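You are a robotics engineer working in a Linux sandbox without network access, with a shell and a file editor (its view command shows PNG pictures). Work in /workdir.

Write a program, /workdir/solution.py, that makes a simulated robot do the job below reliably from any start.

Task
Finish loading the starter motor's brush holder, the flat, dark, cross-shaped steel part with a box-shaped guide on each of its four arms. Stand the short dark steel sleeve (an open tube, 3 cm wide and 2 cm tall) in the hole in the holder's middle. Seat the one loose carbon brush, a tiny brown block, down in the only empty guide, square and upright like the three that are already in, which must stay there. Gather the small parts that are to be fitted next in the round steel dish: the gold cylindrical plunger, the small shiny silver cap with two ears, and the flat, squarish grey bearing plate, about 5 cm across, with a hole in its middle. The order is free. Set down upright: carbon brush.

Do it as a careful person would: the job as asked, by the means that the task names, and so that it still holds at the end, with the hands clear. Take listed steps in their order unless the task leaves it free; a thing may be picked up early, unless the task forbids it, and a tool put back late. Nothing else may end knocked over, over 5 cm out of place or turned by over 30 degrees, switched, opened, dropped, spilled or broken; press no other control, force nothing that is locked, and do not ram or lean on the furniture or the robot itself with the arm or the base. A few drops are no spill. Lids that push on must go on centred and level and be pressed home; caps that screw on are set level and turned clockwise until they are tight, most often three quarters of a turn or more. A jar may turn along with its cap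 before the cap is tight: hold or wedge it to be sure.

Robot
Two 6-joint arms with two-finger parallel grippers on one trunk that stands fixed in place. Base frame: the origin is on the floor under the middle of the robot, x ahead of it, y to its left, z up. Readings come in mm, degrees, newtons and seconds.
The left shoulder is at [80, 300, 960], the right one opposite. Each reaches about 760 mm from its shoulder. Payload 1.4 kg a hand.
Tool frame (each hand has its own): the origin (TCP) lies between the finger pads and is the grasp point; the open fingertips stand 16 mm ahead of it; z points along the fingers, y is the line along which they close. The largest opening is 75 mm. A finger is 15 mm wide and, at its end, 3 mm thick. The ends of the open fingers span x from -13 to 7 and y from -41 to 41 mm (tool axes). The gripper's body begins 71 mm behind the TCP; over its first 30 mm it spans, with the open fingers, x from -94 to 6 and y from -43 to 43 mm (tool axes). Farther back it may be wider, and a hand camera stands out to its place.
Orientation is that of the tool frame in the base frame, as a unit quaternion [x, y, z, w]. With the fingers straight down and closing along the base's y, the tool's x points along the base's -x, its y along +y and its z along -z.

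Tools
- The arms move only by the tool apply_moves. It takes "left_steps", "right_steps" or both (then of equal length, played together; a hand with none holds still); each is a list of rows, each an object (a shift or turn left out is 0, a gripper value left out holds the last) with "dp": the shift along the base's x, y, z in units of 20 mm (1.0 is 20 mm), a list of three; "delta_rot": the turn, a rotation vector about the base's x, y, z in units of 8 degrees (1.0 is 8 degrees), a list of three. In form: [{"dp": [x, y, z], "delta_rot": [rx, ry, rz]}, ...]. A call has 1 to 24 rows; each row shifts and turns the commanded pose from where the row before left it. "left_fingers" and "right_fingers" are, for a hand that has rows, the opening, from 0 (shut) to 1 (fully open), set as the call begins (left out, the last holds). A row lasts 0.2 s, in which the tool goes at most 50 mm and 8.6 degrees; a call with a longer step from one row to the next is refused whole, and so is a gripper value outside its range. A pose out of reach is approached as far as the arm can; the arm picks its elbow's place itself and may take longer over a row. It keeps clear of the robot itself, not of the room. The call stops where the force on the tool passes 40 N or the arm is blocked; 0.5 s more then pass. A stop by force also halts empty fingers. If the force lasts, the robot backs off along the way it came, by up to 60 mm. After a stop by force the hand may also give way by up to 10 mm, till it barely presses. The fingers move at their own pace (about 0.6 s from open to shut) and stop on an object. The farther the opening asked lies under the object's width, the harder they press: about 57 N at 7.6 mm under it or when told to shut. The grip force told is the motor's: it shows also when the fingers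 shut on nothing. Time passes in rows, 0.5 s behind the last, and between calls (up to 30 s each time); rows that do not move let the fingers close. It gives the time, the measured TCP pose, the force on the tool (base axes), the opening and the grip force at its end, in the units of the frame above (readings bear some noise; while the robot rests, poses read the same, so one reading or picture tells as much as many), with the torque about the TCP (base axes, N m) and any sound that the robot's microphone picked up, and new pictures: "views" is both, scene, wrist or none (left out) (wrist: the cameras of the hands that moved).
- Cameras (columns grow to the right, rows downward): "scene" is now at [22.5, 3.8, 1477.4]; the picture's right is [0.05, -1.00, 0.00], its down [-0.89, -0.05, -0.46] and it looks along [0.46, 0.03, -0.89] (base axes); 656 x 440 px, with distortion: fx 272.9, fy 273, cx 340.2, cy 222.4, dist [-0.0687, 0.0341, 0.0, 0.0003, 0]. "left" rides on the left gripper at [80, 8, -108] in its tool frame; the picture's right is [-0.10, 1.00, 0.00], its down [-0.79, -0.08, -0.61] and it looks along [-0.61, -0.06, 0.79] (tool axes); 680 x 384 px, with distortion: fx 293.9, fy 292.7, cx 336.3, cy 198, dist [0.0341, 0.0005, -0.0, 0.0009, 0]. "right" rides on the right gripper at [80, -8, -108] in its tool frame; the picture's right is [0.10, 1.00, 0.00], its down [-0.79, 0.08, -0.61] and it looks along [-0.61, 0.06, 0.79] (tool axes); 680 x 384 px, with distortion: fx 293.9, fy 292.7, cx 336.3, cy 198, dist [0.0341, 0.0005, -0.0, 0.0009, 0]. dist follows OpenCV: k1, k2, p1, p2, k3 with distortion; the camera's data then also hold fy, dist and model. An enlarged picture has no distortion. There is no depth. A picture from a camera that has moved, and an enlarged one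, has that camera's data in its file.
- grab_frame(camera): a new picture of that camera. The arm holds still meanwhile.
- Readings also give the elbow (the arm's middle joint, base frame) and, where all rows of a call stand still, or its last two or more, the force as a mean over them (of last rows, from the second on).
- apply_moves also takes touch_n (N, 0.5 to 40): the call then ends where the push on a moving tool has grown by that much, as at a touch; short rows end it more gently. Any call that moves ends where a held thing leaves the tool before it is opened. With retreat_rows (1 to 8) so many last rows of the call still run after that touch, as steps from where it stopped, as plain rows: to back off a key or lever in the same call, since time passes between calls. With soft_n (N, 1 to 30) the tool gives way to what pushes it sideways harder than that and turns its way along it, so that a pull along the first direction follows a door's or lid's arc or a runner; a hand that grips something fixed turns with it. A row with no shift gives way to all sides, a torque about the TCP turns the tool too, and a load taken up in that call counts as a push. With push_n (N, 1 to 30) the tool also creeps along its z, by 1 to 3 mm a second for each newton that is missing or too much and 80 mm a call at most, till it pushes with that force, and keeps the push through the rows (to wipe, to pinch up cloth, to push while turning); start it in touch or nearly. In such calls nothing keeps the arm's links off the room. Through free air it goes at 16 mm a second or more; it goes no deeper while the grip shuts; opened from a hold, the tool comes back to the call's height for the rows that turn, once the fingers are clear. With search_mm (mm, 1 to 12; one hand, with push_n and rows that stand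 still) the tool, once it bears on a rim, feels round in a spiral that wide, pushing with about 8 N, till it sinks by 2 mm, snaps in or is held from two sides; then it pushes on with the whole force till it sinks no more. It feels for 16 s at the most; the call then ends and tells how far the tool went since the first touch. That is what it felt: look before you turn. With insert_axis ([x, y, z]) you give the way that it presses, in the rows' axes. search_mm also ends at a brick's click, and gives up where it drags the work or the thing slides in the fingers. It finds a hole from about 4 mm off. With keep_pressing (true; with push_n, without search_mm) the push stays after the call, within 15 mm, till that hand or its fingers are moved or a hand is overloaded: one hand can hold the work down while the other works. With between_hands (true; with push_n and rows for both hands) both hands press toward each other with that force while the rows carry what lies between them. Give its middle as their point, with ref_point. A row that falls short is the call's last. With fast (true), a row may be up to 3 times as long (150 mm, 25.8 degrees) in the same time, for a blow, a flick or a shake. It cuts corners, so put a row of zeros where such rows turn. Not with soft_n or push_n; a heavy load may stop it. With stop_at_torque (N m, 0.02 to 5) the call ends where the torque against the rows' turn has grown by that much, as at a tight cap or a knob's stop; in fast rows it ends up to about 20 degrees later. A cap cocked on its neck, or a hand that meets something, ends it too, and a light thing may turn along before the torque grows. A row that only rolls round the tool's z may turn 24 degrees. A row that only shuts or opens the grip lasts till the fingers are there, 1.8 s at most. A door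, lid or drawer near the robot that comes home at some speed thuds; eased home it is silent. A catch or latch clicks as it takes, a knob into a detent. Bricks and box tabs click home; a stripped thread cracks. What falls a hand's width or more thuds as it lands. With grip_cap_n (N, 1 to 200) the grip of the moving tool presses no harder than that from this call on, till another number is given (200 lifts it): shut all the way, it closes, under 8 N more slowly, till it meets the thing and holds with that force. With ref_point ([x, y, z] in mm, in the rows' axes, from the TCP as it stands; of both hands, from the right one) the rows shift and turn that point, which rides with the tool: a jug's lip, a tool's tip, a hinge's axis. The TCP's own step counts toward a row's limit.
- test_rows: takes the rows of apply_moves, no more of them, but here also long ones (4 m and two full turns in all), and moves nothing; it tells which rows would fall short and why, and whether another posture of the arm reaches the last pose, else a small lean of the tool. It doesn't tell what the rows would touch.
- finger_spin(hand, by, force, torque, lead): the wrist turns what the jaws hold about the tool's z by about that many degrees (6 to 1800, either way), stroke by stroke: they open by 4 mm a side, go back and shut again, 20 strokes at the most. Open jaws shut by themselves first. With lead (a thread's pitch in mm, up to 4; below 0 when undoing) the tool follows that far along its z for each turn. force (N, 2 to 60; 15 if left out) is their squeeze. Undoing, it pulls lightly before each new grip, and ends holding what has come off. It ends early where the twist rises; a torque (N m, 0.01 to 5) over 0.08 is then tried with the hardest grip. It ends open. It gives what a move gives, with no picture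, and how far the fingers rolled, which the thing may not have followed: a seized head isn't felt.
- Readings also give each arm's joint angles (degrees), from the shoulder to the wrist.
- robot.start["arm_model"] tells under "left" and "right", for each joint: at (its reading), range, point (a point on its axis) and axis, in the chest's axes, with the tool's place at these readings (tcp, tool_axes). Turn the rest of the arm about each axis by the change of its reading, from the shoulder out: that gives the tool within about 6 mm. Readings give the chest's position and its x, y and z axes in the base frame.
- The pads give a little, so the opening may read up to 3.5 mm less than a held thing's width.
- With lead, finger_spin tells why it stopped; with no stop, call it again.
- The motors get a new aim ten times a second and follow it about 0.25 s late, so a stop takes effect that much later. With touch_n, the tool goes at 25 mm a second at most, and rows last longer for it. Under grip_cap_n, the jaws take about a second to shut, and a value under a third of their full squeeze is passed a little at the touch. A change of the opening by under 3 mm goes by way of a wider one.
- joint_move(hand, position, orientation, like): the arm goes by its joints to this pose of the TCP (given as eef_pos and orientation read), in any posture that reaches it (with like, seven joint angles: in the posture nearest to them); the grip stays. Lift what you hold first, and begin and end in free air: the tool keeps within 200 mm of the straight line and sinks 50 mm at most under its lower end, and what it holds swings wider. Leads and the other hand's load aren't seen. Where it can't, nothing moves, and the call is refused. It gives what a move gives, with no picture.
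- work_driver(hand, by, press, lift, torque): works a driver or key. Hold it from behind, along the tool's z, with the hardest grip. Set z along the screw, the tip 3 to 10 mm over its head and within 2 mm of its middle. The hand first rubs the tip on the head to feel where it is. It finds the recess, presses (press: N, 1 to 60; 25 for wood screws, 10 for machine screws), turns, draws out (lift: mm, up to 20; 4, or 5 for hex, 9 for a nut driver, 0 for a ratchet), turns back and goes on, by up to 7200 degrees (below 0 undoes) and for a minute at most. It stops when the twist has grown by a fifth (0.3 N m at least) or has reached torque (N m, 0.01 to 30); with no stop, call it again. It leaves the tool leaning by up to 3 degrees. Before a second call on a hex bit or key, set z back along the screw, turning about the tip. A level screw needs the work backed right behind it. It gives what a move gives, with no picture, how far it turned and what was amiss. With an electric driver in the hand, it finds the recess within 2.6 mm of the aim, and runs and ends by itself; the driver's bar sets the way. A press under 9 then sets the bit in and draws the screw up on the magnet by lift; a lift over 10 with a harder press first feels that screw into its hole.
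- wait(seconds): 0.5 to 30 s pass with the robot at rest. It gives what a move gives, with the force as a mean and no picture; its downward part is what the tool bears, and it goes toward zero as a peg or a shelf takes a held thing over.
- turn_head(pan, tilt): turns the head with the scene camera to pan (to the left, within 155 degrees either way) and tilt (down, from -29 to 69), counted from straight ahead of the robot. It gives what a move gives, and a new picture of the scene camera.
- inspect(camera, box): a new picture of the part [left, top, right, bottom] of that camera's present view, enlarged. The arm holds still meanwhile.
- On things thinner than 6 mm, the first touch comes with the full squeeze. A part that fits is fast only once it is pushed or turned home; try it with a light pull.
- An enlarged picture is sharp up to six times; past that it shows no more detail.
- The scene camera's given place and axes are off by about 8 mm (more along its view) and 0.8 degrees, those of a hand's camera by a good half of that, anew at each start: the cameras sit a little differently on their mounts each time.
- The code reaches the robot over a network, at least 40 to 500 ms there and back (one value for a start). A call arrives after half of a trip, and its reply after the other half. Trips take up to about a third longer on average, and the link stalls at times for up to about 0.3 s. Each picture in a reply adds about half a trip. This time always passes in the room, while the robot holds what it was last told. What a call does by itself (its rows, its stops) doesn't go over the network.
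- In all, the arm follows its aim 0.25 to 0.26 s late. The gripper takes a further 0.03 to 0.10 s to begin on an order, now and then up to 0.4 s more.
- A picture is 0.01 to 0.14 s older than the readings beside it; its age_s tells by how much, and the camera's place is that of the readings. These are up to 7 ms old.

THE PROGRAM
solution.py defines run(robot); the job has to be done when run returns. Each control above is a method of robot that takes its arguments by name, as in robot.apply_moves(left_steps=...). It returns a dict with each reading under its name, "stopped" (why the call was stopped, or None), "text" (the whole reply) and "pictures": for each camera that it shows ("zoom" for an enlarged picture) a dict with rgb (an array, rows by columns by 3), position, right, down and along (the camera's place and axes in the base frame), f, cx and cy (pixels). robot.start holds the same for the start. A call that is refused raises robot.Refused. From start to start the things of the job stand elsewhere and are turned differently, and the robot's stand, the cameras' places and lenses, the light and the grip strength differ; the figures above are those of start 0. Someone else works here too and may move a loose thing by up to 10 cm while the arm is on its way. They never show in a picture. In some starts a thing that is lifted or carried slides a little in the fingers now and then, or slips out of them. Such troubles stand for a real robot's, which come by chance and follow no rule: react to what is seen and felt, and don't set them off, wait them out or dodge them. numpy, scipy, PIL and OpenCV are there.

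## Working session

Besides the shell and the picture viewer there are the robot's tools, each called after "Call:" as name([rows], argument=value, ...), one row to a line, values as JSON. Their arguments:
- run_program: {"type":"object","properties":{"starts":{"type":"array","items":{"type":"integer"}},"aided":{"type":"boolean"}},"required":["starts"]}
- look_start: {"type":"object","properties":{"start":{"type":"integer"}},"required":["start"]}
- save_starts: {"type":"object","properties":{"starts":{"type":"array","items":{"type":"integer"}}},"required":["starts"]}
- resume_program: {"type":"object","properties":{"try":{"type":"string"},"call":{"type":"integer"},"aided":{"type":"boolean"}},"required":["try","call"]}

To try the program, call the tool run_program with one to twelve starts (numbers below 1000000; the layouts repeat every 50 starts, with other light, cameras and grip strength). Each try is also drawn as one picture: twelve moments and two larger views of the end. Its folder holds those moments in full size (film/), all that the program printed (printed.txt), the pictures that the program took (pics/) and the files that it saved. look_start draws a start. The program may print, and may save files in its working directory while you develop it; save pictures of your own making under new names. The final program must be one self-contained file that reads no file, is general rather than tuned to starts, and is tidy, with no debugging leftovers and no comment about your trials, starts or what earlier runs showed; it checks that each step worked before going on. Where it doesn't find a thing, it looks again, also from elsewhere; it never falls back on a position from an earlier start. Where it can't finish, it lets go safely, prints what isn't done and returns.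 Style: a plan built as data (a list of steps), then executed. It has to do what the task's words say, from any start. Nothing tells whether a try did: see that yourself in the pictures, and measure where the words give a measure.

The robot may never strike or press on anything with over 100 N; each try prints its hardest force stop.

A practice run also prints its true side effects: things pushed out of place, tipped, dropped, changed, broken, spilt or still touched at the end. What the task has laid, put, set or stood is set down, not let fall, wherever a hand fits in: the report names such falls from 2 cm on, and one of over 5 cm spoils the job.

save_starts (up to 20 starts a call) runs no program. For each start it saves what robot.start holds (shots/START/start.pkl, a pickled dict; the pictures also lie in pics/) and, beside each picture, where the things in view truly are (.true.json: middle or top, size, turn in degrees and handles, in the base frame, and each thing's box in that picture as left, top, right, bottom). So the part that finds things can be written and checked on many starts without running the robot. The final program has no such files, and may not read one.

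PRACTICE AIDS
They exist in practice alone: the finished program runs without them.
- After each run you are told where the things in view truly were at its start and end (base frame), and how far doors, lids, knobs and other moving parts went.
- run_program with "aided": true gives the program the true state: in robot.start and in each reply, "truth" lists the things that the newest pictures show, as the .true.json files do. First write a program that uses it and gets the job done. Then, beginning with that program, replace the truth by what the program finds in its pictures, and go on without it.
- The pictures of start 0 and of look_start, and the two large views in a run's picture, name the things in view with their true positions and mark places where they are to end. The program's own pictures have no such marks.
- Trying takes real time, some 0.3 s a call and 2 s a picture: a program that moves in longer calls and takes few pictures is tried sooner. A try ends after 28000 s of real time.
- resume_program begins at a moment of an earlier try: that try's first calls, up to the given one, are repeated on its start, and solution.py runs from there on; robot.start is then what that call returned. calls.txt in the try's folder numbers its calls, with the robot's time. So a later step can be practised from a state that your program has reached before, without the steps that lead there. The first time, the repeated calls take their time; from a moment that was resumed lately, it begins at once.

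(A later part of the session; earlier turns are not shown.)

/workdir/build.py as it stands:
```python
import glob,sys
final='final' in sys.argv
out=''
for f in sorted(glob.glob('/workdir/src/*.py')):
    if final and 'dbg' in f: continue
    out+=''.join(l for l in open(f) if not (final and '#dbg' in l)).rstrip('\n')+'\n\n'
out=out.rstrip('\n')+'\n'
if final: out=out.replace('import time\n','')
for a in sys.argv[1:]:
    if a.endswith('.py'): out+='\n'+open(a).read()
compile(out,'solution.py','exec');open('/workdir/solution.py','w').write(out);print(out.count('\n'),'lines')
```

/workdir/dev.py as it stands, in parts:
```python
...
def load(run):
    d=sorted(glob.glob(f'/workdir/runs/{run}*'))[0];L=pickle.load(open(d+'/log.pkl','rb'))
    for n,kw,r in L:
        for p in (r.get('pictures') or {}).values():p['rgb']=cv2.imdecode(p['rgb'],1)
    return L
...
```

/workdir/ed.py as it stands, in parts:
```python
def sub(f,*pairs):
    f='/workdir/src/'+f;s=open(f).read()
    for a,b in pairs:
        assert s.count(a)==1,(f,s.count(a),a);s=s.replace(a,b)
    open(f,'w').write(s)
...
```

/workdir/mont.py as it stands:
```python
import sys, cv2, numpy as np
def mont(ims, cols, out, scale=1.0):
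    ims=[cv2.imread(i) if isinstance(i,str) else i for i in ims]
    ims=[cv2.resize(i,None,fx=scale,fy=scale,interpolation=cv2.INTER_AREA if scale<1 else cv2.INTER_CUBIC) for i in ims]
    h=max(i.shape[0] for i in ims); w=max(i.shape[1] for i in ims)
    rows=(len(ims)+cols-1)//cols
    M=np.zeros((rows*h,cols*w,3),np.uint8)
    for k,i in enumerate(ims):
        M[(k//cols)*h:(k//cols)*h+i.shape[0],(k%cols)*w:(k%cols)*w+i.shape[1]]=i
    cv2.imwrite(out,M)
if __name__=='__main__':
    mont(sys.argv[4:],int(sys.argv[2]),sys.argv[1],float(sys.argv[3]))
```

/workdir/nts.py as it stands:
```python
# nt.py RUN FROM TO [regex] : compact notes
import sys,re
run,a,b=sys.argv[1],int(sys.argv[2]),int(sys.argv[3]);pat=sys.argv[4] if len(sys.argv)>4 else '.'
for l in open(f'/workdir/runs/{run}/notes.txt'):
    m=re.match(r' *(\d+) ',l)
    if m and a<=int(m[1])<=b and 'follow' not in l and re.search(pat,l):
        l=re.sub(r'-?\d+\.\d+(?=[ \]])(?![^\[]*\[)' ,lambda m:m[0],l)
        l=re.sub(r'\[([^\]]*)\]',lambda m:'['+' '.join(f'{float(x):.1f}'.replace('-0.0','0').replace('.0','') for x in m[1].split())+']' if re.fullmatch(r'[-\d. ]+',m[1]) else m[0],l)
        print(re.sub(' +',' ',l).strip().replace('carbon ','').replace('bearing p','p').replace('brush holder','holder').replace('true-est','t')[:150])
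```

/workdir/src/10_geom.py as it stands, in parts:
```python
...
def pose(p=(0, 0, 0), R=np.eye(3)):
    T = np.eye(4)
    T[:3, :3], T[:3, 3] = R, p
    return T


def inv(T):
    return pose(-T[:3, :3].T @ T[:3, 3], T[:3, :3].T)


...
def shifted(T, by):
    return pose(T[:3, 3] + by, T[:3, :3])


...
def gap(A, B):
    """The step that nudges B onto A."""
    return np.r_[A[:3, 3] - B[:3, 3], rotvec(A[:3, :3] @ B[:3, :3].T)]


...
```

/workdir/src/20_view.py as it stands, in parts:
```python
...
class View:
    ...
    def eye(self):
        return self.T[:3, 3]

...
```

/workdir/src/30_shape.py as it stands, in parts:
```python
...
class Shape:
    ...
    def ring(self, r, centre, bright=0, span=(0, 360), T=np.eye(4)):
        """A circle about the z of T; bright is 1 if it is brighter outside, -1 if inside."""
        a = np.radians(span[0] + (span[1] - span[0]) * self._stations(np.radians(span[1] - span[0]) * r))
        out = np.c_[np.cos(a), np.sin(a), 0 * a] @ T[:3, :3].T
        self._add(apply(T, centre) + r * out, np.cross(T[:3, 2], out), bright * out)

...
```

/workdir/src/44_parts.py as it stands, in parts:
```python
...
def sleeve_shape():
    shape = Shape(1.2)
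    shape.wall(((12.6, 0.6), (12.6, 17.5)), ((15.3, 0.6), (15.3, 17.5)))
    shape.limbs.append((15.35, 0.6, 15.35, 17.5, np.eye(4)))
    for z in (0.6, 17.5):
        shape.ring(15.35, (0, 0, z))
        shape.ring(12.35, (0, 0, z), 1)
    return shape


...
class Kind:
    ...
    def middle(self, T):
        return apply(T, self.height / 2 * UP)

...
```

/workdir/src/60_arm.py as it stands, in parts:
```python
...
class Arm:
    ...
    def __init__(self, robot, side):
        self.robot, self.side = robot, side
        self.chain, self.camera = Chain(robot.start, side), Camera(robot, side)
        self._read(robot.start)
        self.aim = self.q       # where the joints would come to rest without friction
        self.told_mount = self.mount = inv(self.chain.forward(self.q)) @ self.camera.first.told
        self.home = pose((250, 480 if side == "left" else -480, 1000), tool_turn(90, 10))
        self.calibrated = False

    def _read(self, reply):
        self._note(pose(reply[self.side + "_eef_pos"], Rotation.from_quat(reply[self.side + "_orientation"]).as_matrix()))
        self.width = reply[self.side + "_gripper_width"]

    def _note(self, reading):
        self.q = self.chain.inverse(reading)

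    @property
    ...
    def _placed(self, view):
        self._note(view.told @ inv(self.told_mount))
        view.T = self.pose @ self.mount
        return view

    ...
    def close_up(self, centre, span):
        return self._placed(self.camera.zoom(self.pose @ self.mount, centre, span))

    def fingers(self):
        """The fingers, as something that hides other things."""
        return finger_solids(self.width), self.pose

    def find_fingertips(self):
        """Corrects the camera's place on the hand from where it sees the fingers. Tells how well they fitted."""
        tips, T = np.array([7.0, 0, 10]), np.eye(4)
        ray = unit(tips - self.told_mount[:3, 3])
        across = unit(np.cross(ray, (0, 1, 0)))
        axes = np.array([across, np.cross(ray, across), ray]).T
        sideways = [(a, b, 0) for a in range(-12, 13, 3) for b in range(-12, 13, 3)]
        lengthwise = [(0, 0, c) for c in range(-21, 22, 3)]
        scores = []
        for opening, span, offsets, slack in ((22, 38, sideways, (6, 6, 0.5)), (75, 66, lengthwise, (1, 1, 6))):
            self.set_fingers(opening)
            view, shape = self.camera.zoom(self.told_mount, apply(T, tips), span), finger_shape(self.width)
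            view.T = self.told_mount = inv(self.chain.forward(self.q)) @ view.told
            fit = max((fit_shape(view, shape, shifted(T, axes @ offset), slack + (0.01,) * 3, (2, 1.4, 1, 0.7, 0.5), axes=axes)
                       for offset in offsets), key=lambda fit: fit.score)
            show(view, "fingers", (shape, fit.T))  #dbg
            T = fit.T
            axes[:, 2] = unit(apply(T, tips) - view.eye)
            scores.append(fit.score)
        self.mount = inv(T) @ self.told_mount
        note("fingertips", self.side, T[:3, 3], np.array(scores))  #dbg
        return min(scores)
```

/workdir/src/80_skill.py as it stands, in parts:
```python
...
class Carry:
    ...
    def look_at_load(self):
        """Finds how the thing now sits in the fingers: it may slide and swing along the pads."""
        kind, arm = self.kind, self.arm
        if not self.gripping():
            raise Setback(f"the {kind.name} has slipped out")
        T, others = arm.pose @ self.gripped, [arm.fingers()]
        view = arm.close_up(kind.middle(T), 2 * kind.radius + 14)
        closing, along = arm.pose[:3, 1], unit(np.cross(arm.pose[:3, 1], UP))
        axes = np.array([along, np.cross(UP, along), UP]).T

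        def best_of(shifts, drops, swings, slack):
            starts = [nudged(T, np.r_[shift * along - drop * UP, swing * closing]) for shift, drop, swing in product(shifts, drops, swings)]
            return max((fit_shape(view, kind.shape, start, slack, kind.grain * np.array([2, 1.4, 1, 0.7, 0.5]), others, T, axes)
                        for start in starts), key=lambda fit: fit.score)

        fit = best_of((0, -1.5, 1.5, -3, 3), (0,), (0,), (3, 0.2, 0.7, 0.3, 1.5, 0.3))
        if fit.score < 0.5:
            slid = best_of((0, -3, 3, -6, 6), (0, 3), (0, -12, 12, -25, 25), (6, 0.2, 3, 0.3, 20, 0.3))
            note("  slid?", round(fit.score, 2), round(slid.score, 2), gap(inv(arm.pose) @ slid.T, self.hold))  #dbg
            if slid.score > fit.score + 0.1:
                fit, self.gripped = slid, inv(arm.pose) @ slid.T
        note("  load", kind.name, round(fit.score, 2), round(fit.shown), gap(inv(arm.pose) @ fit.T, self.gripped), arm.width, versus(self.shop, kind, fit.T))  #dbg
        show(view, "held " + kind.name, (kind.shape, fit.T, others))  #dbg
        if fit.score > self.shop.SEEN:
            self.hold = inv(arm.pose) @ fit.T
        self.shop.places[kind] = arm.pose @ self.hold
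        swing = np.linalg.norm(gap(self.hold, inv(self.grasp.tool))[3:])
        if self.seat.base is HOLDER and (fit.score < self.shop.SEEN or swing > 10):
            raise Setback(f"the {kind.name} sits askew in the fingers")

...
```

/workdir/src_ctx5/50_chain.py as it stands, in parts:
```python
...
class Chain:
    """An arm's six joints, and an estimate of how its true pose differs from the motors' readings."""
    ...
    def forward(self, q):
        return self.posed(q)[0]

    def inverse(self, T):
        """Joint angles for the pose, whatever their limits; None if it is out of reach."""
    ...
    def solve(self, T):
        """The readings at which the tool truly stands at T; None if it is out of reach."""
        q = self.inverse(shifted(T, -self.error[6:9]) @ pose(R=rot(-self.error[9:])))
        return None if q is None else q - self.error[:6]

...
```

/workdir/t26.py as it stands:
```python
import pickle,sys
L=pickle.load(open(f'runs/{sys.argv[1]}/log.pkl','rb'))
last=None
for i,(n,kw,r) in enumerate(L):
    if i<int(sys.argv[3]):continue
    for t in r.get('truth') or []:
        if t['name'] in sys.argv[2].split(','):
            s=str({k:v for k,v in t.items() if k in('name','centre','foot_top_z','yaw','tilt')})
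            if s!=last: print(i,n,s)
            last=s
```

View /workdir/v/a.jpg

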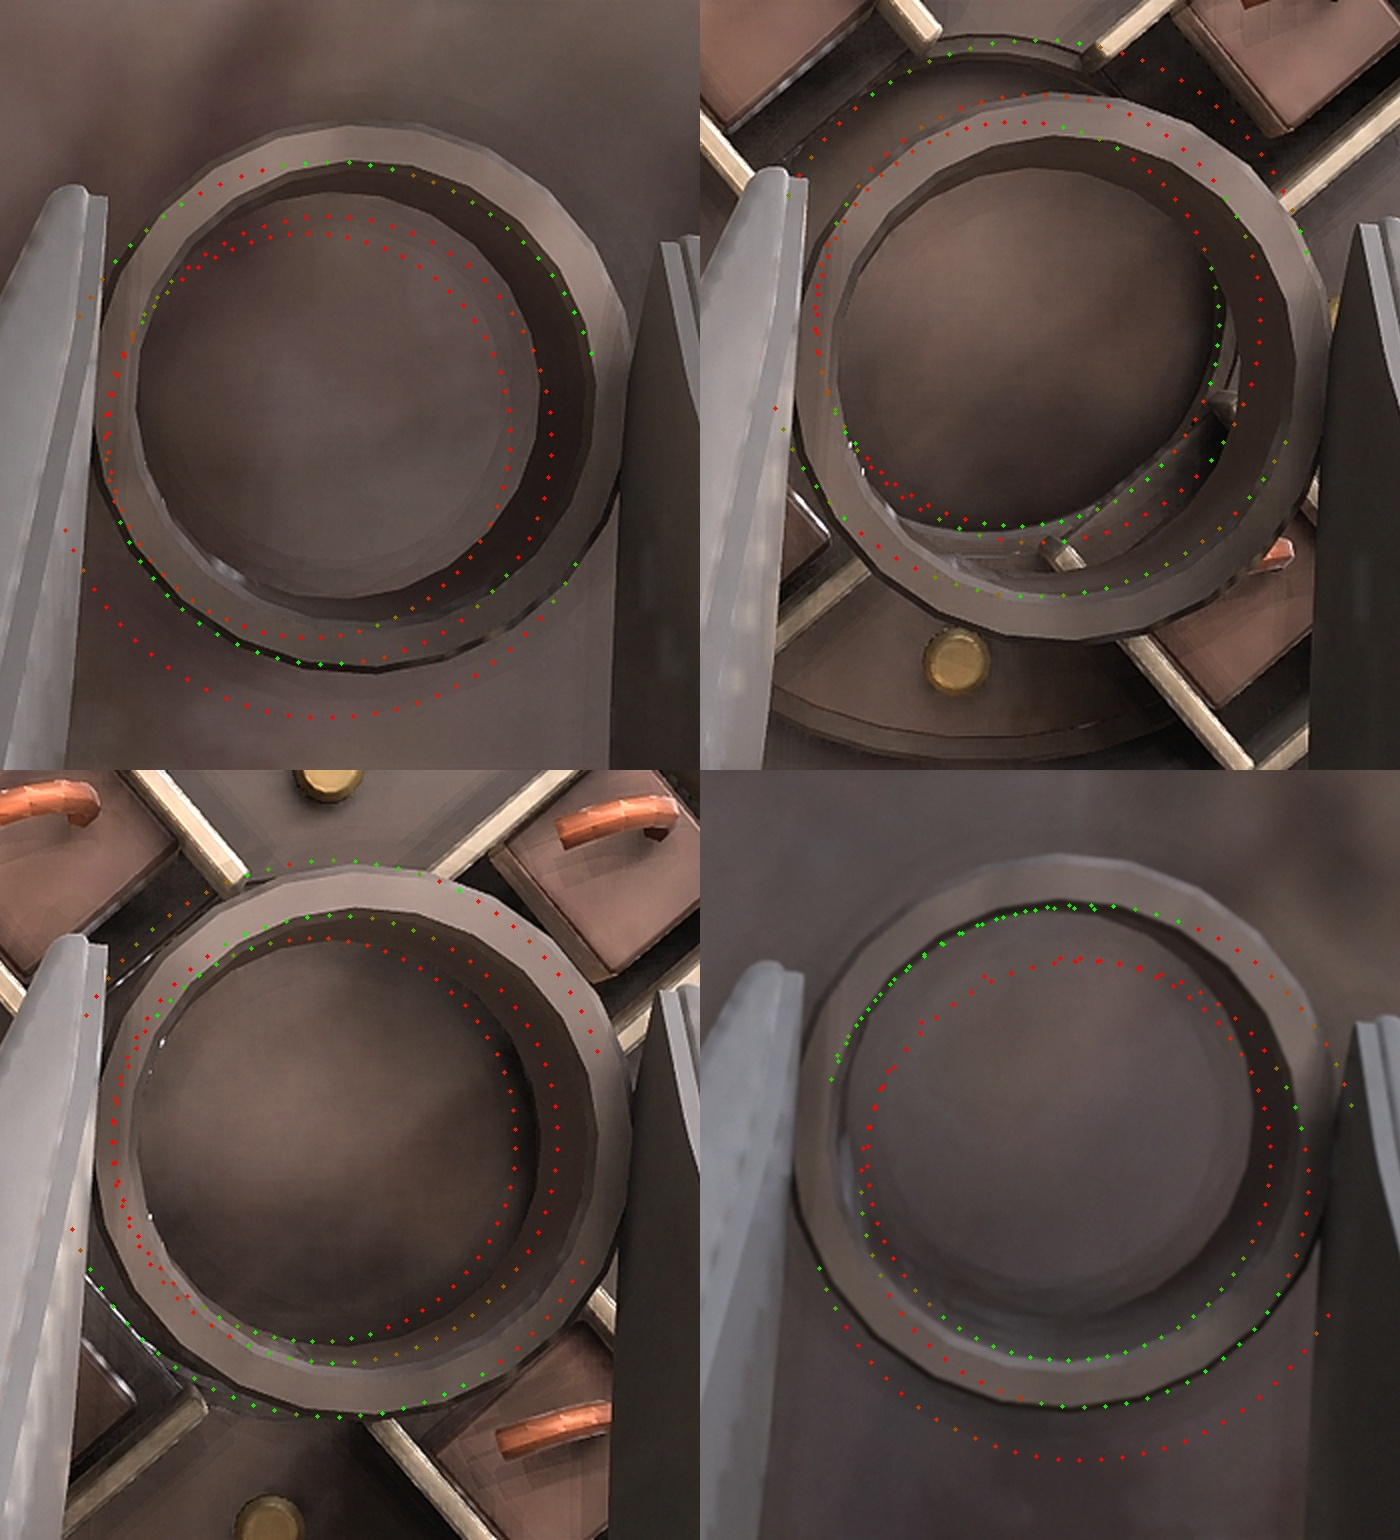

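```bash
cd /workdir && cat > t35.py <<'E'
exec(open('dev.py').read())
import sys
for d in sys.argv[1:]:
  L=pickle.load(open(f'runs/{d}/log.pkl','rb'));S=L[0][2];last={};out={'left':[],'right':[]}
  def cam(p): return pose(p['position'],Rotation.from_matrix(np.array([p['right'],p['down'],p['along']]).T).as_matrix())
  for i,(n,kw,r) in enumerate(L):
    for h in out:
        if h+'_eef_pos' in r: last[h]=pose(r[h+'_eef_pos'],Rotation.from_quat(r[h+'_orientation']).as_matrix())
    h=kw.get('camera')
    if h in out:
        p=list(r['pictures'].values())[0];M=inv(last[h])@cam(p);M0=inv(pose(S[h+'_eef_pos'],Rotation.from_quat(S[h+'_orientation']).as_matrix()))@cam(S['pictures'][h])
        g=gap(inv(last[h])@cam(p)@inv(M0),np.eye(4))
        out[h].append((i,n,g))
  for h in out:
    for nm in ('grab_frame','inspect'):
        G=np.array([g for i,n,g in out[h] if n==nm]);print(d,h,nm,len(G),'med',np.median(G,0),'sd',G.std(0))
    print('  first',*[f'{i}{n[0]} {g[:3]}' for i,n,g in out[h][:4]])
E
python t35.py 020_start77 020_start64 020_start63
```

```text
020_start77 left grab_frame 14 med [ 0.35  0.23  0.07 -0.02 -0.05 -0.10] sd [ 0.29  0.44  0.15  0.04  0.07  0.06]
020_start77 left inspect 20 med [ 0.27  0.19 -0.01 -0.01 -0.04 -0.09] sd [ 0.29  0.42  0.15  0.04  0.08  0.05]
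  first 15i [-0.33 -0.02  0.09] 17i [-0.30 -0.03  0.23] 18g [-0.31 -0.03  0.22] 20g [ 0.36 -0.19  0.14]
020_start77 right grab_frame 77 med [-0.66  0.65 -0.38  0.02 -0.10 -0.02] sd [ 0.51  0.50  0.33  0.08  0.08  0.05]
020_start77 right inspect 139 med [-0.24  1.06 -0.22 -0.00 -0.09 -0.04] sd [ 0.51  0.53  0.35  0.08  0.08  0.06]
  first 48i [-0.24  0.06 -0.01] 50i [-0.20 -0.03 -0.26] 51g [-0.21 -0.03 -0.26] 53g [-0.74  0.09 -0.34]
020_start64 left grab_frame 12 med [-0.06  0.04  0.01 -0.02  0.00  0.07] sd [ 0.36  0.20  0.15  0.04  0.04  0.05]
020_start64 left inspect 17 med [ 0.02  0.06  0.14 -0.03 -0.01  0.07] sd [ 0.33  0.16  0.16  0.04  0.04  0.05]
  first 15i [-0.36  0.07  0.37] 17i [-0.35  0.08  0.38] 18g [-0.34  0.08  0.38] 20g [-0.53 -0.29 -0.03]
020_start64 right grab_frame 47 med [ 0.37 -0.31  0.22  0.10 -0.01  0.06] sd [ 0.41  0.58  0.23  0.08  0.07  0.06]
020_start64 right inspect 86 med [ 0.45 -0.36  0.22  0.11 -0.01  0.06] sd [ 0.40  0.60  0.24  0.07  0.06  0.06]
  first 75i [-0.04 -0.12  0.22] 77i [ 0.08  0.17  0.19] 78g [-0.02  0.18  0.19] 80g [ 0.22  0.11  0.22]
020_start63 left grab_frame 14 med [ 0.22 -0.42 -0.23  0.04  0.01 -0.08] sd [ 0.15  0.35  0.24  0.07  0.06  0.04]
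020_start63 left inspect 20 med [ 0.27 -0.33 -0.21  0.01  0.00 -0.09] sd [ 0.35  0.33  0.21  0.07  0.08  0.05]
  first 15i [-0.17 -0.61  0.14] 17i [-0.08 -0.65  0.13] 18g [-0.08 -0.65  0.13] 20g [ 0.11  0.01  0.41]
020_start63 right grab_frame 18 med [-0.85 -0.39 -0.28 -0.02 -0.14  0.03] sd [ 0.22  0.33  0.21  0.10  0.06  0.04]
020_start63 right inspect 32 med [-0.75 -0.23 -0.31 -0.04 -0.13  0.03] sd [ 0.24  0.34  0.18  0.10  0.06  0.04]
  first 94i [-0.12 -0.22 -0.10] 96i [-0.20 -0.19 -0.16] 97g [-0.20 -0.19 -0.16] 99g [-0.74 -0.55 -0.23]
```

```bash
cd /workdir && cat > t36.py <<'E'
exec(open('dev.py').read())
import sys
d,a,b=sys.argv[1],int(sys.argv[2]),int(sys.argv[3]);h='right'
L=pickle.load(open(f'runs/{d}/log.pkl','rb'));S=L[0][2];C=Chain(S,h)
def cam(p): return pose(p['position'],Rotation.from_matrix(np.array([p['right'],p['down'],p['along']]).T).as_matrix())
def ee(r): return pose(r[h+'_eef_pos'],Rotation.from_quat(r[h+'_orientation']).as_matrix())
M0=inv(ee(S))@cam(S['pictures'][h]);prev=None
for i,(n,kw,r) in enumerate(L):
    T=ee(r) if h+'_eef_pos' in r else cam(list(r['pictures'].values())[0])@inv(M0) if kw.get('camera')==h else None
    if T is None: continue
    q=C.inverse(T)
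    if a<=i<=b: print(i,n[:5],len(kw.get(h+'_steps',[])),r.get('clock'),'dq',q-prev,'dp',gap(T,PT)[:3], np.array(kw[h+'_steps'][-2]['dp'])*20 if h+'_steps' in kw else '')
    prev=q;PT=T
E
python t36.py 020_start77 262 285
```

```text
262 inspe 0 None dq [-0.05 -0.59  1.13 -0.57 -0.03 -0.12] dp [-1.11 -1.28 -0.06] 
263 grab_ 0 None dq [ 0.01  0.01 -0.03  0.01  0.00  0.01] dp [ 0.04  0.12  0.10] 
264 inspe 0 None dq [-0.00 -0.01  0.01 -0.01 -0.00 -0.00] dp [ 0.02  0.02  0.10] 
265 apply 22 611.6 dq [-0.19 -0.52  2.79 -3.90  0.20 -0.49] dp [ 2.84 -0.56 -6.44] [ 3.18  0.23  8.87]
266 apply 20 616.2 dq [-0.04  0.59 -1.89  2.20 -0.23  0.58] dp [-0.70 -0.50  2.20] [ 3.18  0.23  8.87]
267 inspe 0 None dq [-0.08 -0.34  0.63 -0.19 -0.09 -0.03] dp [-0.88 -1.36 -0.18] 
268 grab_ 0 None dq [ 0.01  0.01 -0.02 -0.01  0.00  0.01] dp [ 0.04  0.12 -0.00] 
269 inspe 0 None dq [-0.00 -0.01 -0.01  0.01  0.00 -0.00] dp [ 0.01  0.01  0.10] 
270 apply 22 624.5 dq [-0.19 -0.35  1.34 -1.61 -0.01 -0.24] dp [ 1.03 -1.36 -2.52] [ 3.18  0.21  8.87]
271 inspe 0 None dq [-0.01 -0.21  0.39 -0.05  0.00 -0.01] dp [-0.86 -0.70 -0.04] 
272 grab_ 0 None dq [-0.00 -0.00  0.01 -0.02  0.00 -0.00] dp [ 0.03  0.01 -0.00] 
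273 inspe 0 None dq [-0.00 -0.01 -0.00  0.01  0.00 -0.00] dp [ 0.02  0.00  0.10] 
274 apply 20 632.3 dq [-0.04  1.49 -2.69  1.53 -0.01  0.11] dp [ 2.81  1.59 -1.06] [ 3.17  0.20  8.89]
275 inspe 0 None dq [-0.03 -0.47  0.86 -0.36 -0.05 -0.11] dp [-1.08 -0.94  0.12] 
276 grab_ 0 None dq [ 0.01  0.02 -0.03  0.00  0.00  0.01] dp [ 0.04  0.12 -0.00] 
277 inspe 0 None dq [-0.01  0.02 -0.05  0.02  0.00 -0.01] dp [ 0.12  0.01  0.10] 
278 apply 18 640.0 dq [-0.01 -0.05  1.82 -2.65  0.68 -0.31] dp [ 1.63 -0.59 -5.42] [ 3.38  0.35  8.87]
279 apply 22 645.0 dq [-0.09 -0.01 -1.56  2.36 -0.49  0.13] dp [-1.00 -0.60  5.30] [ 3.18  0.20  8.89]
280 inspe 0 None dq [ 0.03 -0.30  0.57 -0.22 -0.08 -0.00] dp [-1.06 -0.24 -0.18] 
281 grab_ 0 None dq [ 0.01  0.02 -0.02 -0.00  0.00  0.01] dp [ 0.01  0.10 -0.10] 
282 inspe 0 None dq [ 0.00 -0.00  0.00 -0.00 -0.00  0.00] dp [ 0.00  0.01 -0.00] 
283 apply 20 652.4 dq [ 0.23  0.72 -1.32  0.43  0.23  0.11] dp [ 1.55  3.13  0.28] [ 3.18  0.21  8.89]
284 inspe 0 None dq [-0.00 -0.51  0.97 -0.42 -0.01 -0.05] dp [-1.33 -0.95  0.08] 
285 apply 6 656.1 dq [ 0.01  0.53 -1.02  0.46  0.01  0.06] dp [ 1.33  1.05  0.02] [ 0.00  0.00  0.00]
```

```bash
cd /workdir && cat > t37.py <<'E'
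exec(open('dev.py').read())
import sys
def cam(p): return pose(p['position'],Rotation.from_matrix(np.array([p['right'],p['down'],p['along']]).T).as_matrix())
for d in sys.argv[1:]:
 L=pickle.load(open(f'runs/{d}/log.pkl','rb'));S=L[0][2]
 for h in ('left','right'):
  C=Chain(S,h)
  def ee(r): return pose(r[h+'_eef_pos'],Rotation.from_quat(r[h+'_orientation']).as_matrix())
  M0=inv(ee(S))@cam(S['pictures'][h]);D=[]
  for i,(n,kw,r) in enumerate(L):
    if h+'_eef_pos' in r: last=r;fresh=1
    elif kw.get('camera')==h and fresh:
        fresh=0;q=np.array(last[h+'_joint angles'])[C.JOINTS];D.append((ee(last),cam(list(r['pictures'].values())[0])@inv(M0),C.forward(q),last['clock']))
  o=[]
  for nm,i,j in (('cam-eef',1,0),('fk-eef',2,0),('cam-fk',1,2)):
    y=np.concatenate([gap(x[i],x[j])[:3] for x in D]);A=np.vstack([np.c_[np.eye(3),x[0][:3,:3]] for x in D])
    s=np.linalg.lstsq(A,y,rcond=None)[0];res=(y-A@s).reshape(-1,3);s2=np.linalg.lstsq(A[:,3:],y,rcond=None)[0]
    print(d,h,len(D),nm,'base',s[:3],'tool',s[3:],'res',res.std(0),'toolonly',(y-A[:,3:]@s2).reshape(-1,3).std(0))
print(S['right_eef_pos'],S['right_orientation'],S['pictures']['right']['position'],S['pictures']['right']['right'],S['right_joint angles'])
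E
python t37.py 020_start77 020_start64
```

```text
020_start77 left 18 cam-eef base [ 0.41 -0.65 -0.92] tool [ 0.05  0.80 -0.99] res [ 0.13  0.20  0.17] toolonly [ 0.39  0.22  0.18]
020_start77 left 18 fk-eef base [-0.13  0.10 -0.04] tool [ 0.04 -0.10  0.13] res [ 0.25  0.34  0.30] toolonly [ 0.27  0.34  0.29]
020_start77 left 18 cam-fk base [ 0.53 -0.75 -0.89] tool [ 0.01  0.90 -1.12] res [ 0.22  0.28  0.37] toolonly [ 0.51  0.27  0.37]
020_start77 right 115 cam-eef base [-0.28 -0.75 -0.10] tool [-0.23  0.78 -0.26] res [ 0.15  0.19  0.17] toolonly [ 0.22  0.22  0.19]
020_start77 right 115 fk-eef base [-0.08  0.15 -0.33] tool [ 0.15 -0.00 -0.30] res [ 0.23  0.29  0.30] toolonly [ 0.23  0.29  0.32]
020_start77 right 115 cam-fk base [-0.20 -0.90  0.23] tool [-0.38  0.78  0.04] res [ 0.21  0.31  0.33] toolonly [ 0.29  0.34  0.33]
020_start64 left 16 cam-eef base [ 0.08  0.78 -0.93] tool [-0.23 -0.68 -0.83] res [ 0.12  0.12  0.18] toolonly [ 0.32  0.11  0.17]
020_start64 left 16 fk-eef base [ 0.00  0.36 -1.32] tool [-0.36 -0.14 -1.07] res [ 0.16  0.22  0.29] toolonly [ 0.30  0.22  0.29]
020_start64 left 16 cam-fk base [ 0.08  0.41  0.40] tool [ 0.13 -0.54  0.24] res [ 0.19  0.19  0.28] toolonly [ 0.28  0.19  0.26]
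020_start64 right 59 cam-eef base [ 0.40  0.40 -0.29] tool [ 0.49 -0.58 -0.07] res [ 0.25  0.32  0.19] toolonly [ 0.28  0.31  0.20]
020_start64 right 59 fk-eef base [-0.00  0.18  0.05] tool [-0.03  0.04  0.17] res [ 0.22  0.24  0.28] toolonly [ 0.23  0.24  0.28]
020_start64 right 59 cam-fk base [ 0.40  0.22 -0.34] tool [ 0.51 -0.61 -0.25] res [ 0.26  0.42  0.27] toolonly [ 0.29  0.41  0.28]
[241.9, -131.9, 1035.7] [0.0, 1.0, 0.004, 0.007] [ 161.10 -140.30 1142.50] [-0.10  1.00  0.01] [36.7, 2.4, 0.0, 89.2, 87.4, 90.0, 36.6]
```

```bash
cd /workdir
cat > t38.py <<'E'
exec(open('dev.py').read())
import sys
def cam(p): return pose(p['position'],Rotation.from_matrix(np.array([p['right'],p['down'],p['along']]).T).as_matrix())
allr=[];later=[]
for d in sys.argv[1:]:
 L=pickle.load(open(f'runs/{d}/log.pkl','rb'));S=L[0][2]
 for h in ('left','right'):
  def ee(r): return pose(r[h+'_eef_pos'],Rotation.from_quat(r[h+'_orientation']).as_matrix())
  M0=inv(ee(S))@cam(S['pictures'][h]);D=[]
  for i,(n,kw,r) in enumerate(L):
    if h+'_eef_pos' in r: last=r;fresh=1;kk=kw
    elif kw.get('camera')==h:
        c=cam(list(r['pictures'].values())[0])@inv(M0)
        if fresh: D.append((ee(last),c,i));c0=c
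        else: later.append(gap(c,c0))
        fresh=0
  y=np.concatenate([gap(x[1],x[0])[:3] for x in D]);A=np.vstack([np.c_[np.eye(3),x[0][:3,:3]] for x in D])
  s=np.linalg.lstsq(A,y,rcond=None)[0];res=(y-A@s).reshape(-1,3);allr+=list(res)
  for r,x in zip(res,D):
      if np.linalg.norm(r)>.8: print(d,h,x[2],r)
n=np.linalg.norm(allr,axis=1);print(len(n),np.percentile(n,[50,90,97,100]));n=np.linalg.norm(np.array(later)[:,:3],axis=1);print(len(n),np.percentile(n,[50,90,97,100]),np.mean(later,0))
E
python t38.py 020_start{77,64,63,66,61,50}
```

```text
020_start77 right 280 [ 0.01  0.83 -0.17]
020_start64 right 95 [-0.65  0.75  0.16]
020_start64 right 377 [-0.71  0.50  0.06]
020_start64 right 392 [ 0.71 -1.63  0.12]
020_start63 left 56 [-0.15  1.04 -1.05]
020_start61 right 258 [ 0.13 -0.80  0.35]
020_start61 right 395 [-0.32  0.90  0.15]
020_start50 right 68 [-0.70  0.74 -0.42]
472 [ 0.25  0.44  0.62  1.78]
580 [ 0.10  0.22  0.58  1.65] [ 0.02  0.02  0.03  0.00 -0.01  0.00]
```

```bash
cd /workdir && cat > p1.py <<'E'
from ed import *
sub('src/60_arm.py',
('''        self.home = pose((250''','''        self.skew = np.eye(6, 7) / 50       # normal equations for the shift between the camera's data and the readings
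        self.home = pose((250'''),
('''        self._note(pose(reply[self.side + "_eef_pos"], Rotation.from_quat(reply[self.side + "_orientation"]).as_matrix()))
        self.width = reply[self.side + "_gripper_width"]

    def _note(self, reading):
        self.q = self.chain.inverse(reading)
''','''        self.reading = pose(reply[self.side + "_eef_pos"], Rotation.from_quat(reply[self.side + "_orientation"]).as_matrix())
        self.q, self.width = self.chain.inverse(self.reading), reply[self.side + "_gripper_width"]
'''),
('''        self._note(view.told @ inv(self.told_mount))
''','''        """The view with its true pose. Its data also show how the arm has crept since the last reading."""
        told = view.told @ inv(self.told_mount)
        rates = np.c_[np.eye(3), told[:3, :3]]
        self.skew += rates.T @ np.c_[rates, gap(told, self.reading)[:3]]
        self.q = self.chain.inverse(shifted(told, -rates @ np.linalg.solve(self.skew[:, :6], self.skew[:, 6])))
'''),
('''            view.T = self.told_mount = inv(self.chain.forward(self.q)) @ view.told
''','''            view.T = self.told_mount
'''))
sub('src/80_skill.py',
('''        T, others = arm.pose @ self.gripped, [arm.fingers()]
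        view = arm.close_up(kind.middle(T), 2 * kind.radius + 14)
''','''        view = arm.close_up(kind.middle(arm.pose @ self.gripped), 2 * kind.radius + 14)
        T, others = arm.pose @ self.gripped, [arm.fingers()]
'''))
sub('src/44_parts.py',
('''    for z in (0.6, 17.5):
        shape.ring(15.35, (0, 0, z))
        shape.ring(12.35, (0, 0, z), 1)
''','''    for z, bright in ((0.6, 0), (17.5, 1)):
        shape.ring(15.35, (0, 0, z))
        shape.ring(12.35, (0, 0, z), bright)
'''))
E
python p1.py && python build.py && python nts.py 020_start61 190 420 'sleeve|SETB|off seat|holder' | head -70
```

```text
Traceback (most recent call last):
  File "/workdir/p1.py", line 2, in <module>
    sub('src/60_arm.py',
    ~~~^^^^^^^^^^^^^^^^^
  File "/workdir/ed.py", line 2, in sub
    f='/workdir/src/'+f;s=open(f).read()
                          ~~~~^^^
FileNotFoundError: [Errno 2] No such file or directory: '/workdir/src/src/60_arm.py'
```

```bash
cd /workdir && cat ed.py; sed -i "s#'src/#'#" p1.py && python p1.py && python build.py && python nts.py 020_start61 190 420 'sleeve|SETB|off seat|holder' | head -70
```

```text
def sub(f,*pairs):
    f='/workdir/src/'+f;s=open(f).read()
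    for a,b in pairs:
        assert s.count(a)==1,(f,s.count(a),a);s=s.replace(a,b)
    open(f,'w').write(s)
def between(f,a,b,new):
    f='/workdir/src/'+f;s=open(f).read();i=s.index(a);j=s.index(b,i+1) if b else len(s)
    open(f,'w').write(s[:i]+new+s[j:])
1896 lines
203 spot holder 0.59 [475.8 -150.2 800] -90 | t [-3.8 1.2 0 0]
203 spot sleeve 0.02 [566.6 604.3 800] 2 | t [-94.6 -750.3 -3 -47.1]
207 search sleeve [578.5 615.5 800] 0 0.04 [622.2 561.4 815.3] LIE1 | t [-150.2 -707.4 -18.3 -46.5]
207 search sleeve [578.5 615.5 800] 24 0.08 [626.4 570.2 821.4] LIE1 | t [-154.3 -716.2 -24.4 164.5]
212 search sleeve [477.5 -148.3 800] 0 0.31 [476.2 -153.5 799.8] | t [-4.2 7.5 -2.8 -47.1]
213 sight sleeve 0.3 252 [0 0.7 -0.5 0 -0.1 0] | t [-4.2 6.8 -2.2 -47.1]
213 search sleeve [477.5 -148.3 800] 24 0.39 [475.6 -146.2 805.5] | t [-3.6 0.1 -8.4 -46.9]
214 sight sleeve 0.78 287 [0.3 2.1 2.2 5.9 0.1 0] | t [-3.9 -2 -10.7 -46.8]
214 test sleeve [-6.2 0.2 7.7 23.8 23.1 89.8]
214 route sleeve 0.43 right lean -1 closing -165 holder [0 0 0] 120
219 sight sleeve 0.73 265 [-0.4 0.2 0.1 -0.1 0 0.1] | t [-3.6 -2.2 -10.8 -46.9]
222 sight sleeve 0.76 252 [0 0 0 0 0 -0.8] | t [-3.6 -2.2 -10.8 -46.1]
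228 load sleeve 0.42 246 [-0.3 0.8 -0.2 -0.1 0 0] 29.6 | t [-4.3 -2.1 -11.6 -46]
230 load sleeve 0.51 247 [-0.1 0.5 0.2 0.1 0.6 0] 29.3 | t [-3.7 0.1 -3.6 -52]
232 sight holder 0.67 452 [0.4 0.1 -0.5 0 0.1 -0.1] | t [-4.2 2.1 0.5 0.2]
235 load sleeve 0.55 246 [-0.4 0.7 0.8 0 0.5 0.1] 29.3 | t [-3.9 3.1 -1.8 -51.9]
237 sight holder 0.67 425 [0 -0.1 -0.5 0 -0.1 0.1] | t [-4.2 2.2 1 0.1]
237 off seat [-1.2 -0.7 17.9 -0.6 0.2 0.1]
238 off seat [-0.3 0 6.7 -0.2 0.1 0.1]
240 load sleeve 0.65 246 [-0.3 0.6 0.6 0.1 0.6 0] 29.3 | t [-3.5 1.5 -1.9 -52]
242 sight holder 0.69 414 [1.8 -0.6 0 -0.1 0 -0.1] | t [-4 1.8 1 0.2]
242 off seat [0.1 2.2 5.6 0.7 -0.3 0.2]
244 load sleeve 0.53 246 [-0.3 0.6 0.6 0.1 0.4 0] 29.3 | t [-4.8 2.4 -2.9 -51.9]
246 sight holder 0.69 446 [1.4 0.8 -0.1 0 0 0.3] | t [-3.4 2 1.1 0]
246 off seat [1.1 -1 18.7 -0.6 0 -0.1]
247 off seat [0.1 3.8 14.7 1.2 -0.2 0]
249 load sleeve 0.51 246 [-0.3 0.7 0.5 0 0.2 0] 29.3 | t [-3.8 2.5 -1.8 -51.7]
251 sight holder 0.69 432 [0.6 0.6 0 0 0 -0.5] | t [-4 1.5 1.1 0.5]
251 off seat [0.1 0.8 19.9 -0.4 0.1 0.2]
252 off seat [-0.4 0.2 6.5 -0.1 -0.1 0]
254 load sleeve 0.63 244 [-0.7 0.5 0 0 0.6 0] 29.3 | t [-3 1.8 -2.9 -53.6]
256 sight holder 0.7 409 [2.5 0.8 0 0 0 -0.5] | t [-3.5 1.7 1.2 0]
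256 off seat [0 1.9 6.5 1.1 -0.5 0.5]
258 load sleeve 0.62 245 [-0.9 0.2 0.1 0 0 0] 29.3 | t [-4.9 3.4 -3.6 -53.1]
260 sight holder 0.72 425 [1.5 1 0.3 0 0 0.1] | t [-4 1.7 0.9 -0.2]
260 off seat [0.5 0.6 18 -0.7 0.4 0]
261 off seat [-0.3 0.9 5.9 0.3 0.2 0]
263 load sleeve 0.55 241 [-1 0.6 -0.7 0 0.3 0] 29.1 | t [-4.3 2.7 -5.7 -53]
265 sight holder 0.7 421 [0.1 0.1 -0.1 0 0 0] | t [-4.1 1.6 1 -0.1]
265 off seat [1.3 2.6 6.2 1 -0.6 -0.1]
267 load sleeve 0.52 242 [-0.7 0.5 -0.5 0 0.7 0] 29.1 | t [-5.1 4.1 -7.1 -52.2]
269 sight holder 0.71 440 [1.1 1.9 -0.1 0 0 0.1] | t [-4.1 1.7 1 -0.3]
269 off seat [-0.4 -0.5 16.6 0.2 -0.1 0]
270 off seat [1.7 1.9 10.3 0.3 -0.3 -0.2]
272 load sleeve 0.51 245 [-1.2 0.7 -0.2 0 0.7 0] 29.3 | t [-5.5 3.2 -8 -52.4]
274 sight holder 0.71 431 [0.3 0.6 0 -0.1 0 0] | t [-3.5 2 1 -0.3]
274 off seat [1.7 0.2 16.9 -0.2 0.3 0]
276 load sleeve 0.5 244 [-1 0.6 -0.4 -0.1 0.5 0.1] 29.3 | t [-5.2 3.3 -7.2 -52.4]
278 sight holder 0.7 421 [-0.1 0 -0.1 0.1 0 0] | t [-3.4 2 1.1 -0.3]
278 off seat [0.5 2.7 20.7 -0.4 0 0]
280 load sleeve 0.55 246 [-1.1 0.4 0 0 0.2 0.1] 29.3 | t [-5.5 5 -7.4 -52.3]
282 sight holder 0.71 427 [0 -0.1 0 0 0 0] | t [-3.4 2.1 1.1 -0.3]
282 off seat [0.1 1.9 18.6 -0.1 0.3 0.1]
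284 load sleeve 0.49 244 [-1.2 0.6 -0.1 -0.1 0.5 0] 29.3 | t [-4.7 3.4 -7 -52.5]
286 sight holder 0.72 425 [-0.1 0.1 -0.1 -0.1 0 0] | t [-3.4 2 1.2 -0.3]
286 off seat [0.6 0.5 19.1 -0.1 -0.1 0.2]
287 off seat [1.1 1.3 11.2 0.4 -0.1 -0.1]
289 load sleeve 0.53 247 [-1 0.3 -0.2 0.1 0 -0.1] 29.3 | t [-5.1 2.9 -7.4 -52.4]
291 sight holder 0.7 428 [0.4 0.7 0.1 0.1 0 0.1] | t [-3.7 1.3 1.1 -0.4]
291 off seat [1 0.5 17.9 -0.7 0.3 0]
292 off seat [0.9 3.2 13.1 0.8 -0.5 -0.1]
294 load sleeve 0.48 244 [-1.2 0.7 -0.1 -0.1 0.7 0] 29.3 | t [-5.3 3.2 -7.1 -52.1]
296 sight holder 0.69 424 [0.2 0.3 -0.1 0 0 0.1] | t [-3.9 2 1.2 -0.5]
296 off seat [-0.2 2.5 21.1 0.6 -0.4 -0.4]
298 load sleeve 0.53 246 [-1.1 0.3 -0.1 -0.1 0.1 0] 29.3 | t [-5.9 4.3 -6.8 -51.5]
300 sight holder 0.7 438 [0 -0.1 0 0 0 0.1] | t [-4 2.1 1.2 -0.5]
300 off seat [-1.4 1.9 19.3 -0.5 0.6 0.1]
302 load sleeve 0.54 245 [-0.8 0.4 -0.4 0 0.4 0.1] 29.3 | t [-5.2 3 -7.3 -52.8]
304 sight holder 0.72 432 [0.1 0 0 -0.1 0 -0.1] | t [-4.1 2.1 1.2 -0.4]
304 off seat [0 0.4 18.4 -0.1 0.1 0.4]
```

```bash
cd /workdir && python nts.py 020_start61 160 203 'sleeve|SETB|off seat|holder|width' | head -40; python t26.py 020_start61 "keeper sleeve" 170 | awk 'NR%4==1' | cut -c1-150| head -24; python mont.py v/a.jpg 3 0.5 runs/020_start61/o{214_sleeve,222_sleeve,228_held_sleeve,240_held_sleeve,263_held_sleeve,276_held_sleeve}.jpg
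```

```text
161 sight holder 0.69 425 [0 0.1 0 0.2 0 0.1] | t [-3.8 1.9 1.6 -0.3]
161 off seat [0.5 0.9 17.7 0.3 -0.6 -0.1]
162 off seat [0.9 -1.6 5.8 -0.2 -0.3 -0.1]
164 load sleeve 0.58 233 [0 0.3 0.6 0 -0.2 0] 29.1 | t [-3.4 2.5 -0.8 -46.5]
166 sight holder 0.7 444 [-0.1 -0.1 0 -0.1 0 0] | t [-3.7 1.9 1.5 -0.3]
166 off seat [-1.9 -0.3 18.4 -0.8 0.8 0.2]
168 load sleeve 0.58 233 [0 0.3 0.5 -0.1 -0.2 0] 29.1 | t [-3.5 1 -1 -46.2]
170 sight holder 0.69 419 [0 0.1 0.1 -0.1 0 0] | t [-3.8 1.9 1.4 -0.3]
170 off seat [0.5 0.9 18.6 -0.2 0.1 -0.2]
171 off seat [0.7 1.7 6.8 0.1 -0.2 -0.2]
173 load sleeve 0.47 246 [0.5 0.8 0.6 -0.1 0.6 0.1] 29.1 | t [-5 3.8 -3.7 -46.2]
175 sight holder 0.71 422 [0.9 0.9 0 -0.1 0 0] | t [-3.6 2 1.5 -0.3]
175 off seat [1.9 0 19.1 0.4 -0.8 0]
177 load sleeve 0.51 245 [0.3 0.6 0.2 0.1 0.3 0] 29.1 | t [-4.6 2.4 -4.7 -46.5]
179 sight holder 0.69 431 [0.1 0 -0.1 0.1 0 0] | t [-3.7 2 1.6 -0.3]
179 off seat [-0.2 0.2 19.2 -0.2 0 0.2]
180 off seat [0.7 3.4 12.5 0.8 -0.4 -0.2]
182 load sleeve 0.49 246 [-0.3 0.7 0.3 0.1 0.5 0] 28.9 | t [-5.7 4.2 -5.2 -45.2]
184 sight holder 0.68 426 [1 0.5 0 -0.1 0 -0.1] | t [-3.8 1.5 1.6 -0.1]
184 off seat [-1.4 1.1 19.1 0 0.1 0.1]
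186 load sleeve 0.56 254 [0 0 0 0 0 0] 28.9 | t [-1.1 -0.8 -4 -47.3]
186 SETBACK stand the sleeve in the holder's middle the sleeve sits askew in the fingers
203 spot holder 0.59 [475.8 -150.2 800] -90 | t [-3.8 1.2 0 0]
203 spot sleeve 0.02 [566.6 604.3 800] 2 | t [-94.6 -750.3 -3 -47.1]
170 inspect {'name': 'keeper sleeve', 'centre': [471.0, -151.0, 826.0], 'yaw': -46.0, 'tilt': 1, 'foot_top_z': [816.0, 835.0]}
175 inspect {'name': 'keeper sleeve', 'centre': [470.0, -149.0, 826.0], 'yaw': -46.0, 'tilt': 9, 'foot_top_z': [814.0, 837.0]}
185 apply_moves {'name': 'keeper sleeve', 'centre': [471.0, -146.0, 826.0], 'yaw': -45.0, 'tilt': 22, 'foot_top_z': [812.0, 840.0]}
192 apply_moves {'name': 'keeper sleeve', 'centre': [472.0, -146.0, 815.0], 'yaw': -45.0, 'tilt': 29, 'foot_top_z': [797.0, 834.0]}
229 apply_moves {'name': 'keeper sleeve', 'centre': [471.0, -150.0, 833.0], 'yaw': -22.0, 'tilt': 1, 'foot_top_z': [824.0, 842.0]}
238 apply_moves {'name': 'keeper sleeve', 'centre': [474.0, -148.0, 814.0], 'yaw': -22.0, 'tilt': 1, 'foot_top_z': [804.0, 823.0]}
247 apply_moves {'name': 'keeper sleeve', 'centre': [480.0, -147.0, 821.0], 'yaw': -22.0, 'tilt': 2, 'foot_top_z': [812.0, 831.0]}
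257 apply_moves {'name': 'keeper sleeve', 'centre': [480.0, -146.0, 823.0], 'yaw': -24.0, 'tilt': 1, 'foot_top_z': [814.0, 833.0]}
270 apply_moves {'name': 'keeper sleeve', 'centre': [482.0, -143.0, 817.0], 'yaw': -23.0, 'tilt': 18, 'foot_top_z': [802.0, 832.0]}
283 apply_moves {'name': 'keeper sleeve', 'centre': [481.0, -142.0, 825.0], 'yaw': -23.0, 'tilt': 18, 'foot_top_z': [811.0, 840.0]}
293 apply_moves {'name': 'keeper sleeve', 'centre': [483.0, -140.0, 827.0], 'yaw': -23.0, 'tilt': 17, 'foot_top_z': [813.0, 842.0]}
305 apply_moves {'name': 'keeper sleeve', 'centre': [483.0, -141.0, 817.0], 'yaw': -22.0, 'tilt': 22, 'foot_top_z': [801.0, 832.0]}
316 grab_frame {'name': 'keeper sleeve', 'centre': [483.0, -139.0, 826.0], 'yaw': -22.0, 'tilt': 23, 'foot_top_z': [810.0, 842.0]}
330 apply_moves {'name': 'keeper sleeve', 'centre': [482.0, -139.0, 825.0], 'yaw': -23.0, 'tilt': 22, 'foot_top_z': [809.0, 840.0]}
340 apply_moves {'name': 'keeper sleeve', 'centre': [485.0, -137.0, 832.0], 'yaw': -21.0, 'tilt': 27, 'foot_top_z': [815.0, 849.0]}
344 apply_moves {'name': 'keeper sleeve', 'centre': [419.0, -185.0, 824.0], 'yaw': -21.0, 'tilt': 27, 'foot_top_z': [807.0, 841.0]}
348 apply_moves {'name': 'keeper sleeve', 'centre': [425.0, -186.0, 809.0], 'yaw': -23.0, 'tilt': 0, 'foot_top_z': [800.0, 818.0]}
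379 apply_moves {'name': 'keeper sleeve', 'centre': [484.0, -139.0, 825.0], 'yaw': -3.0, 'tilt': 1, 'foot_top_z': [815.0, 834.0]}
389 apply_moves {'name': 'keeper sleeve', 'centre': [486.0, -139.0, 827.0], 'yaw': -3.0, 'tilt': 1, 'foot_top_z': [817.0, 836.0]}
```

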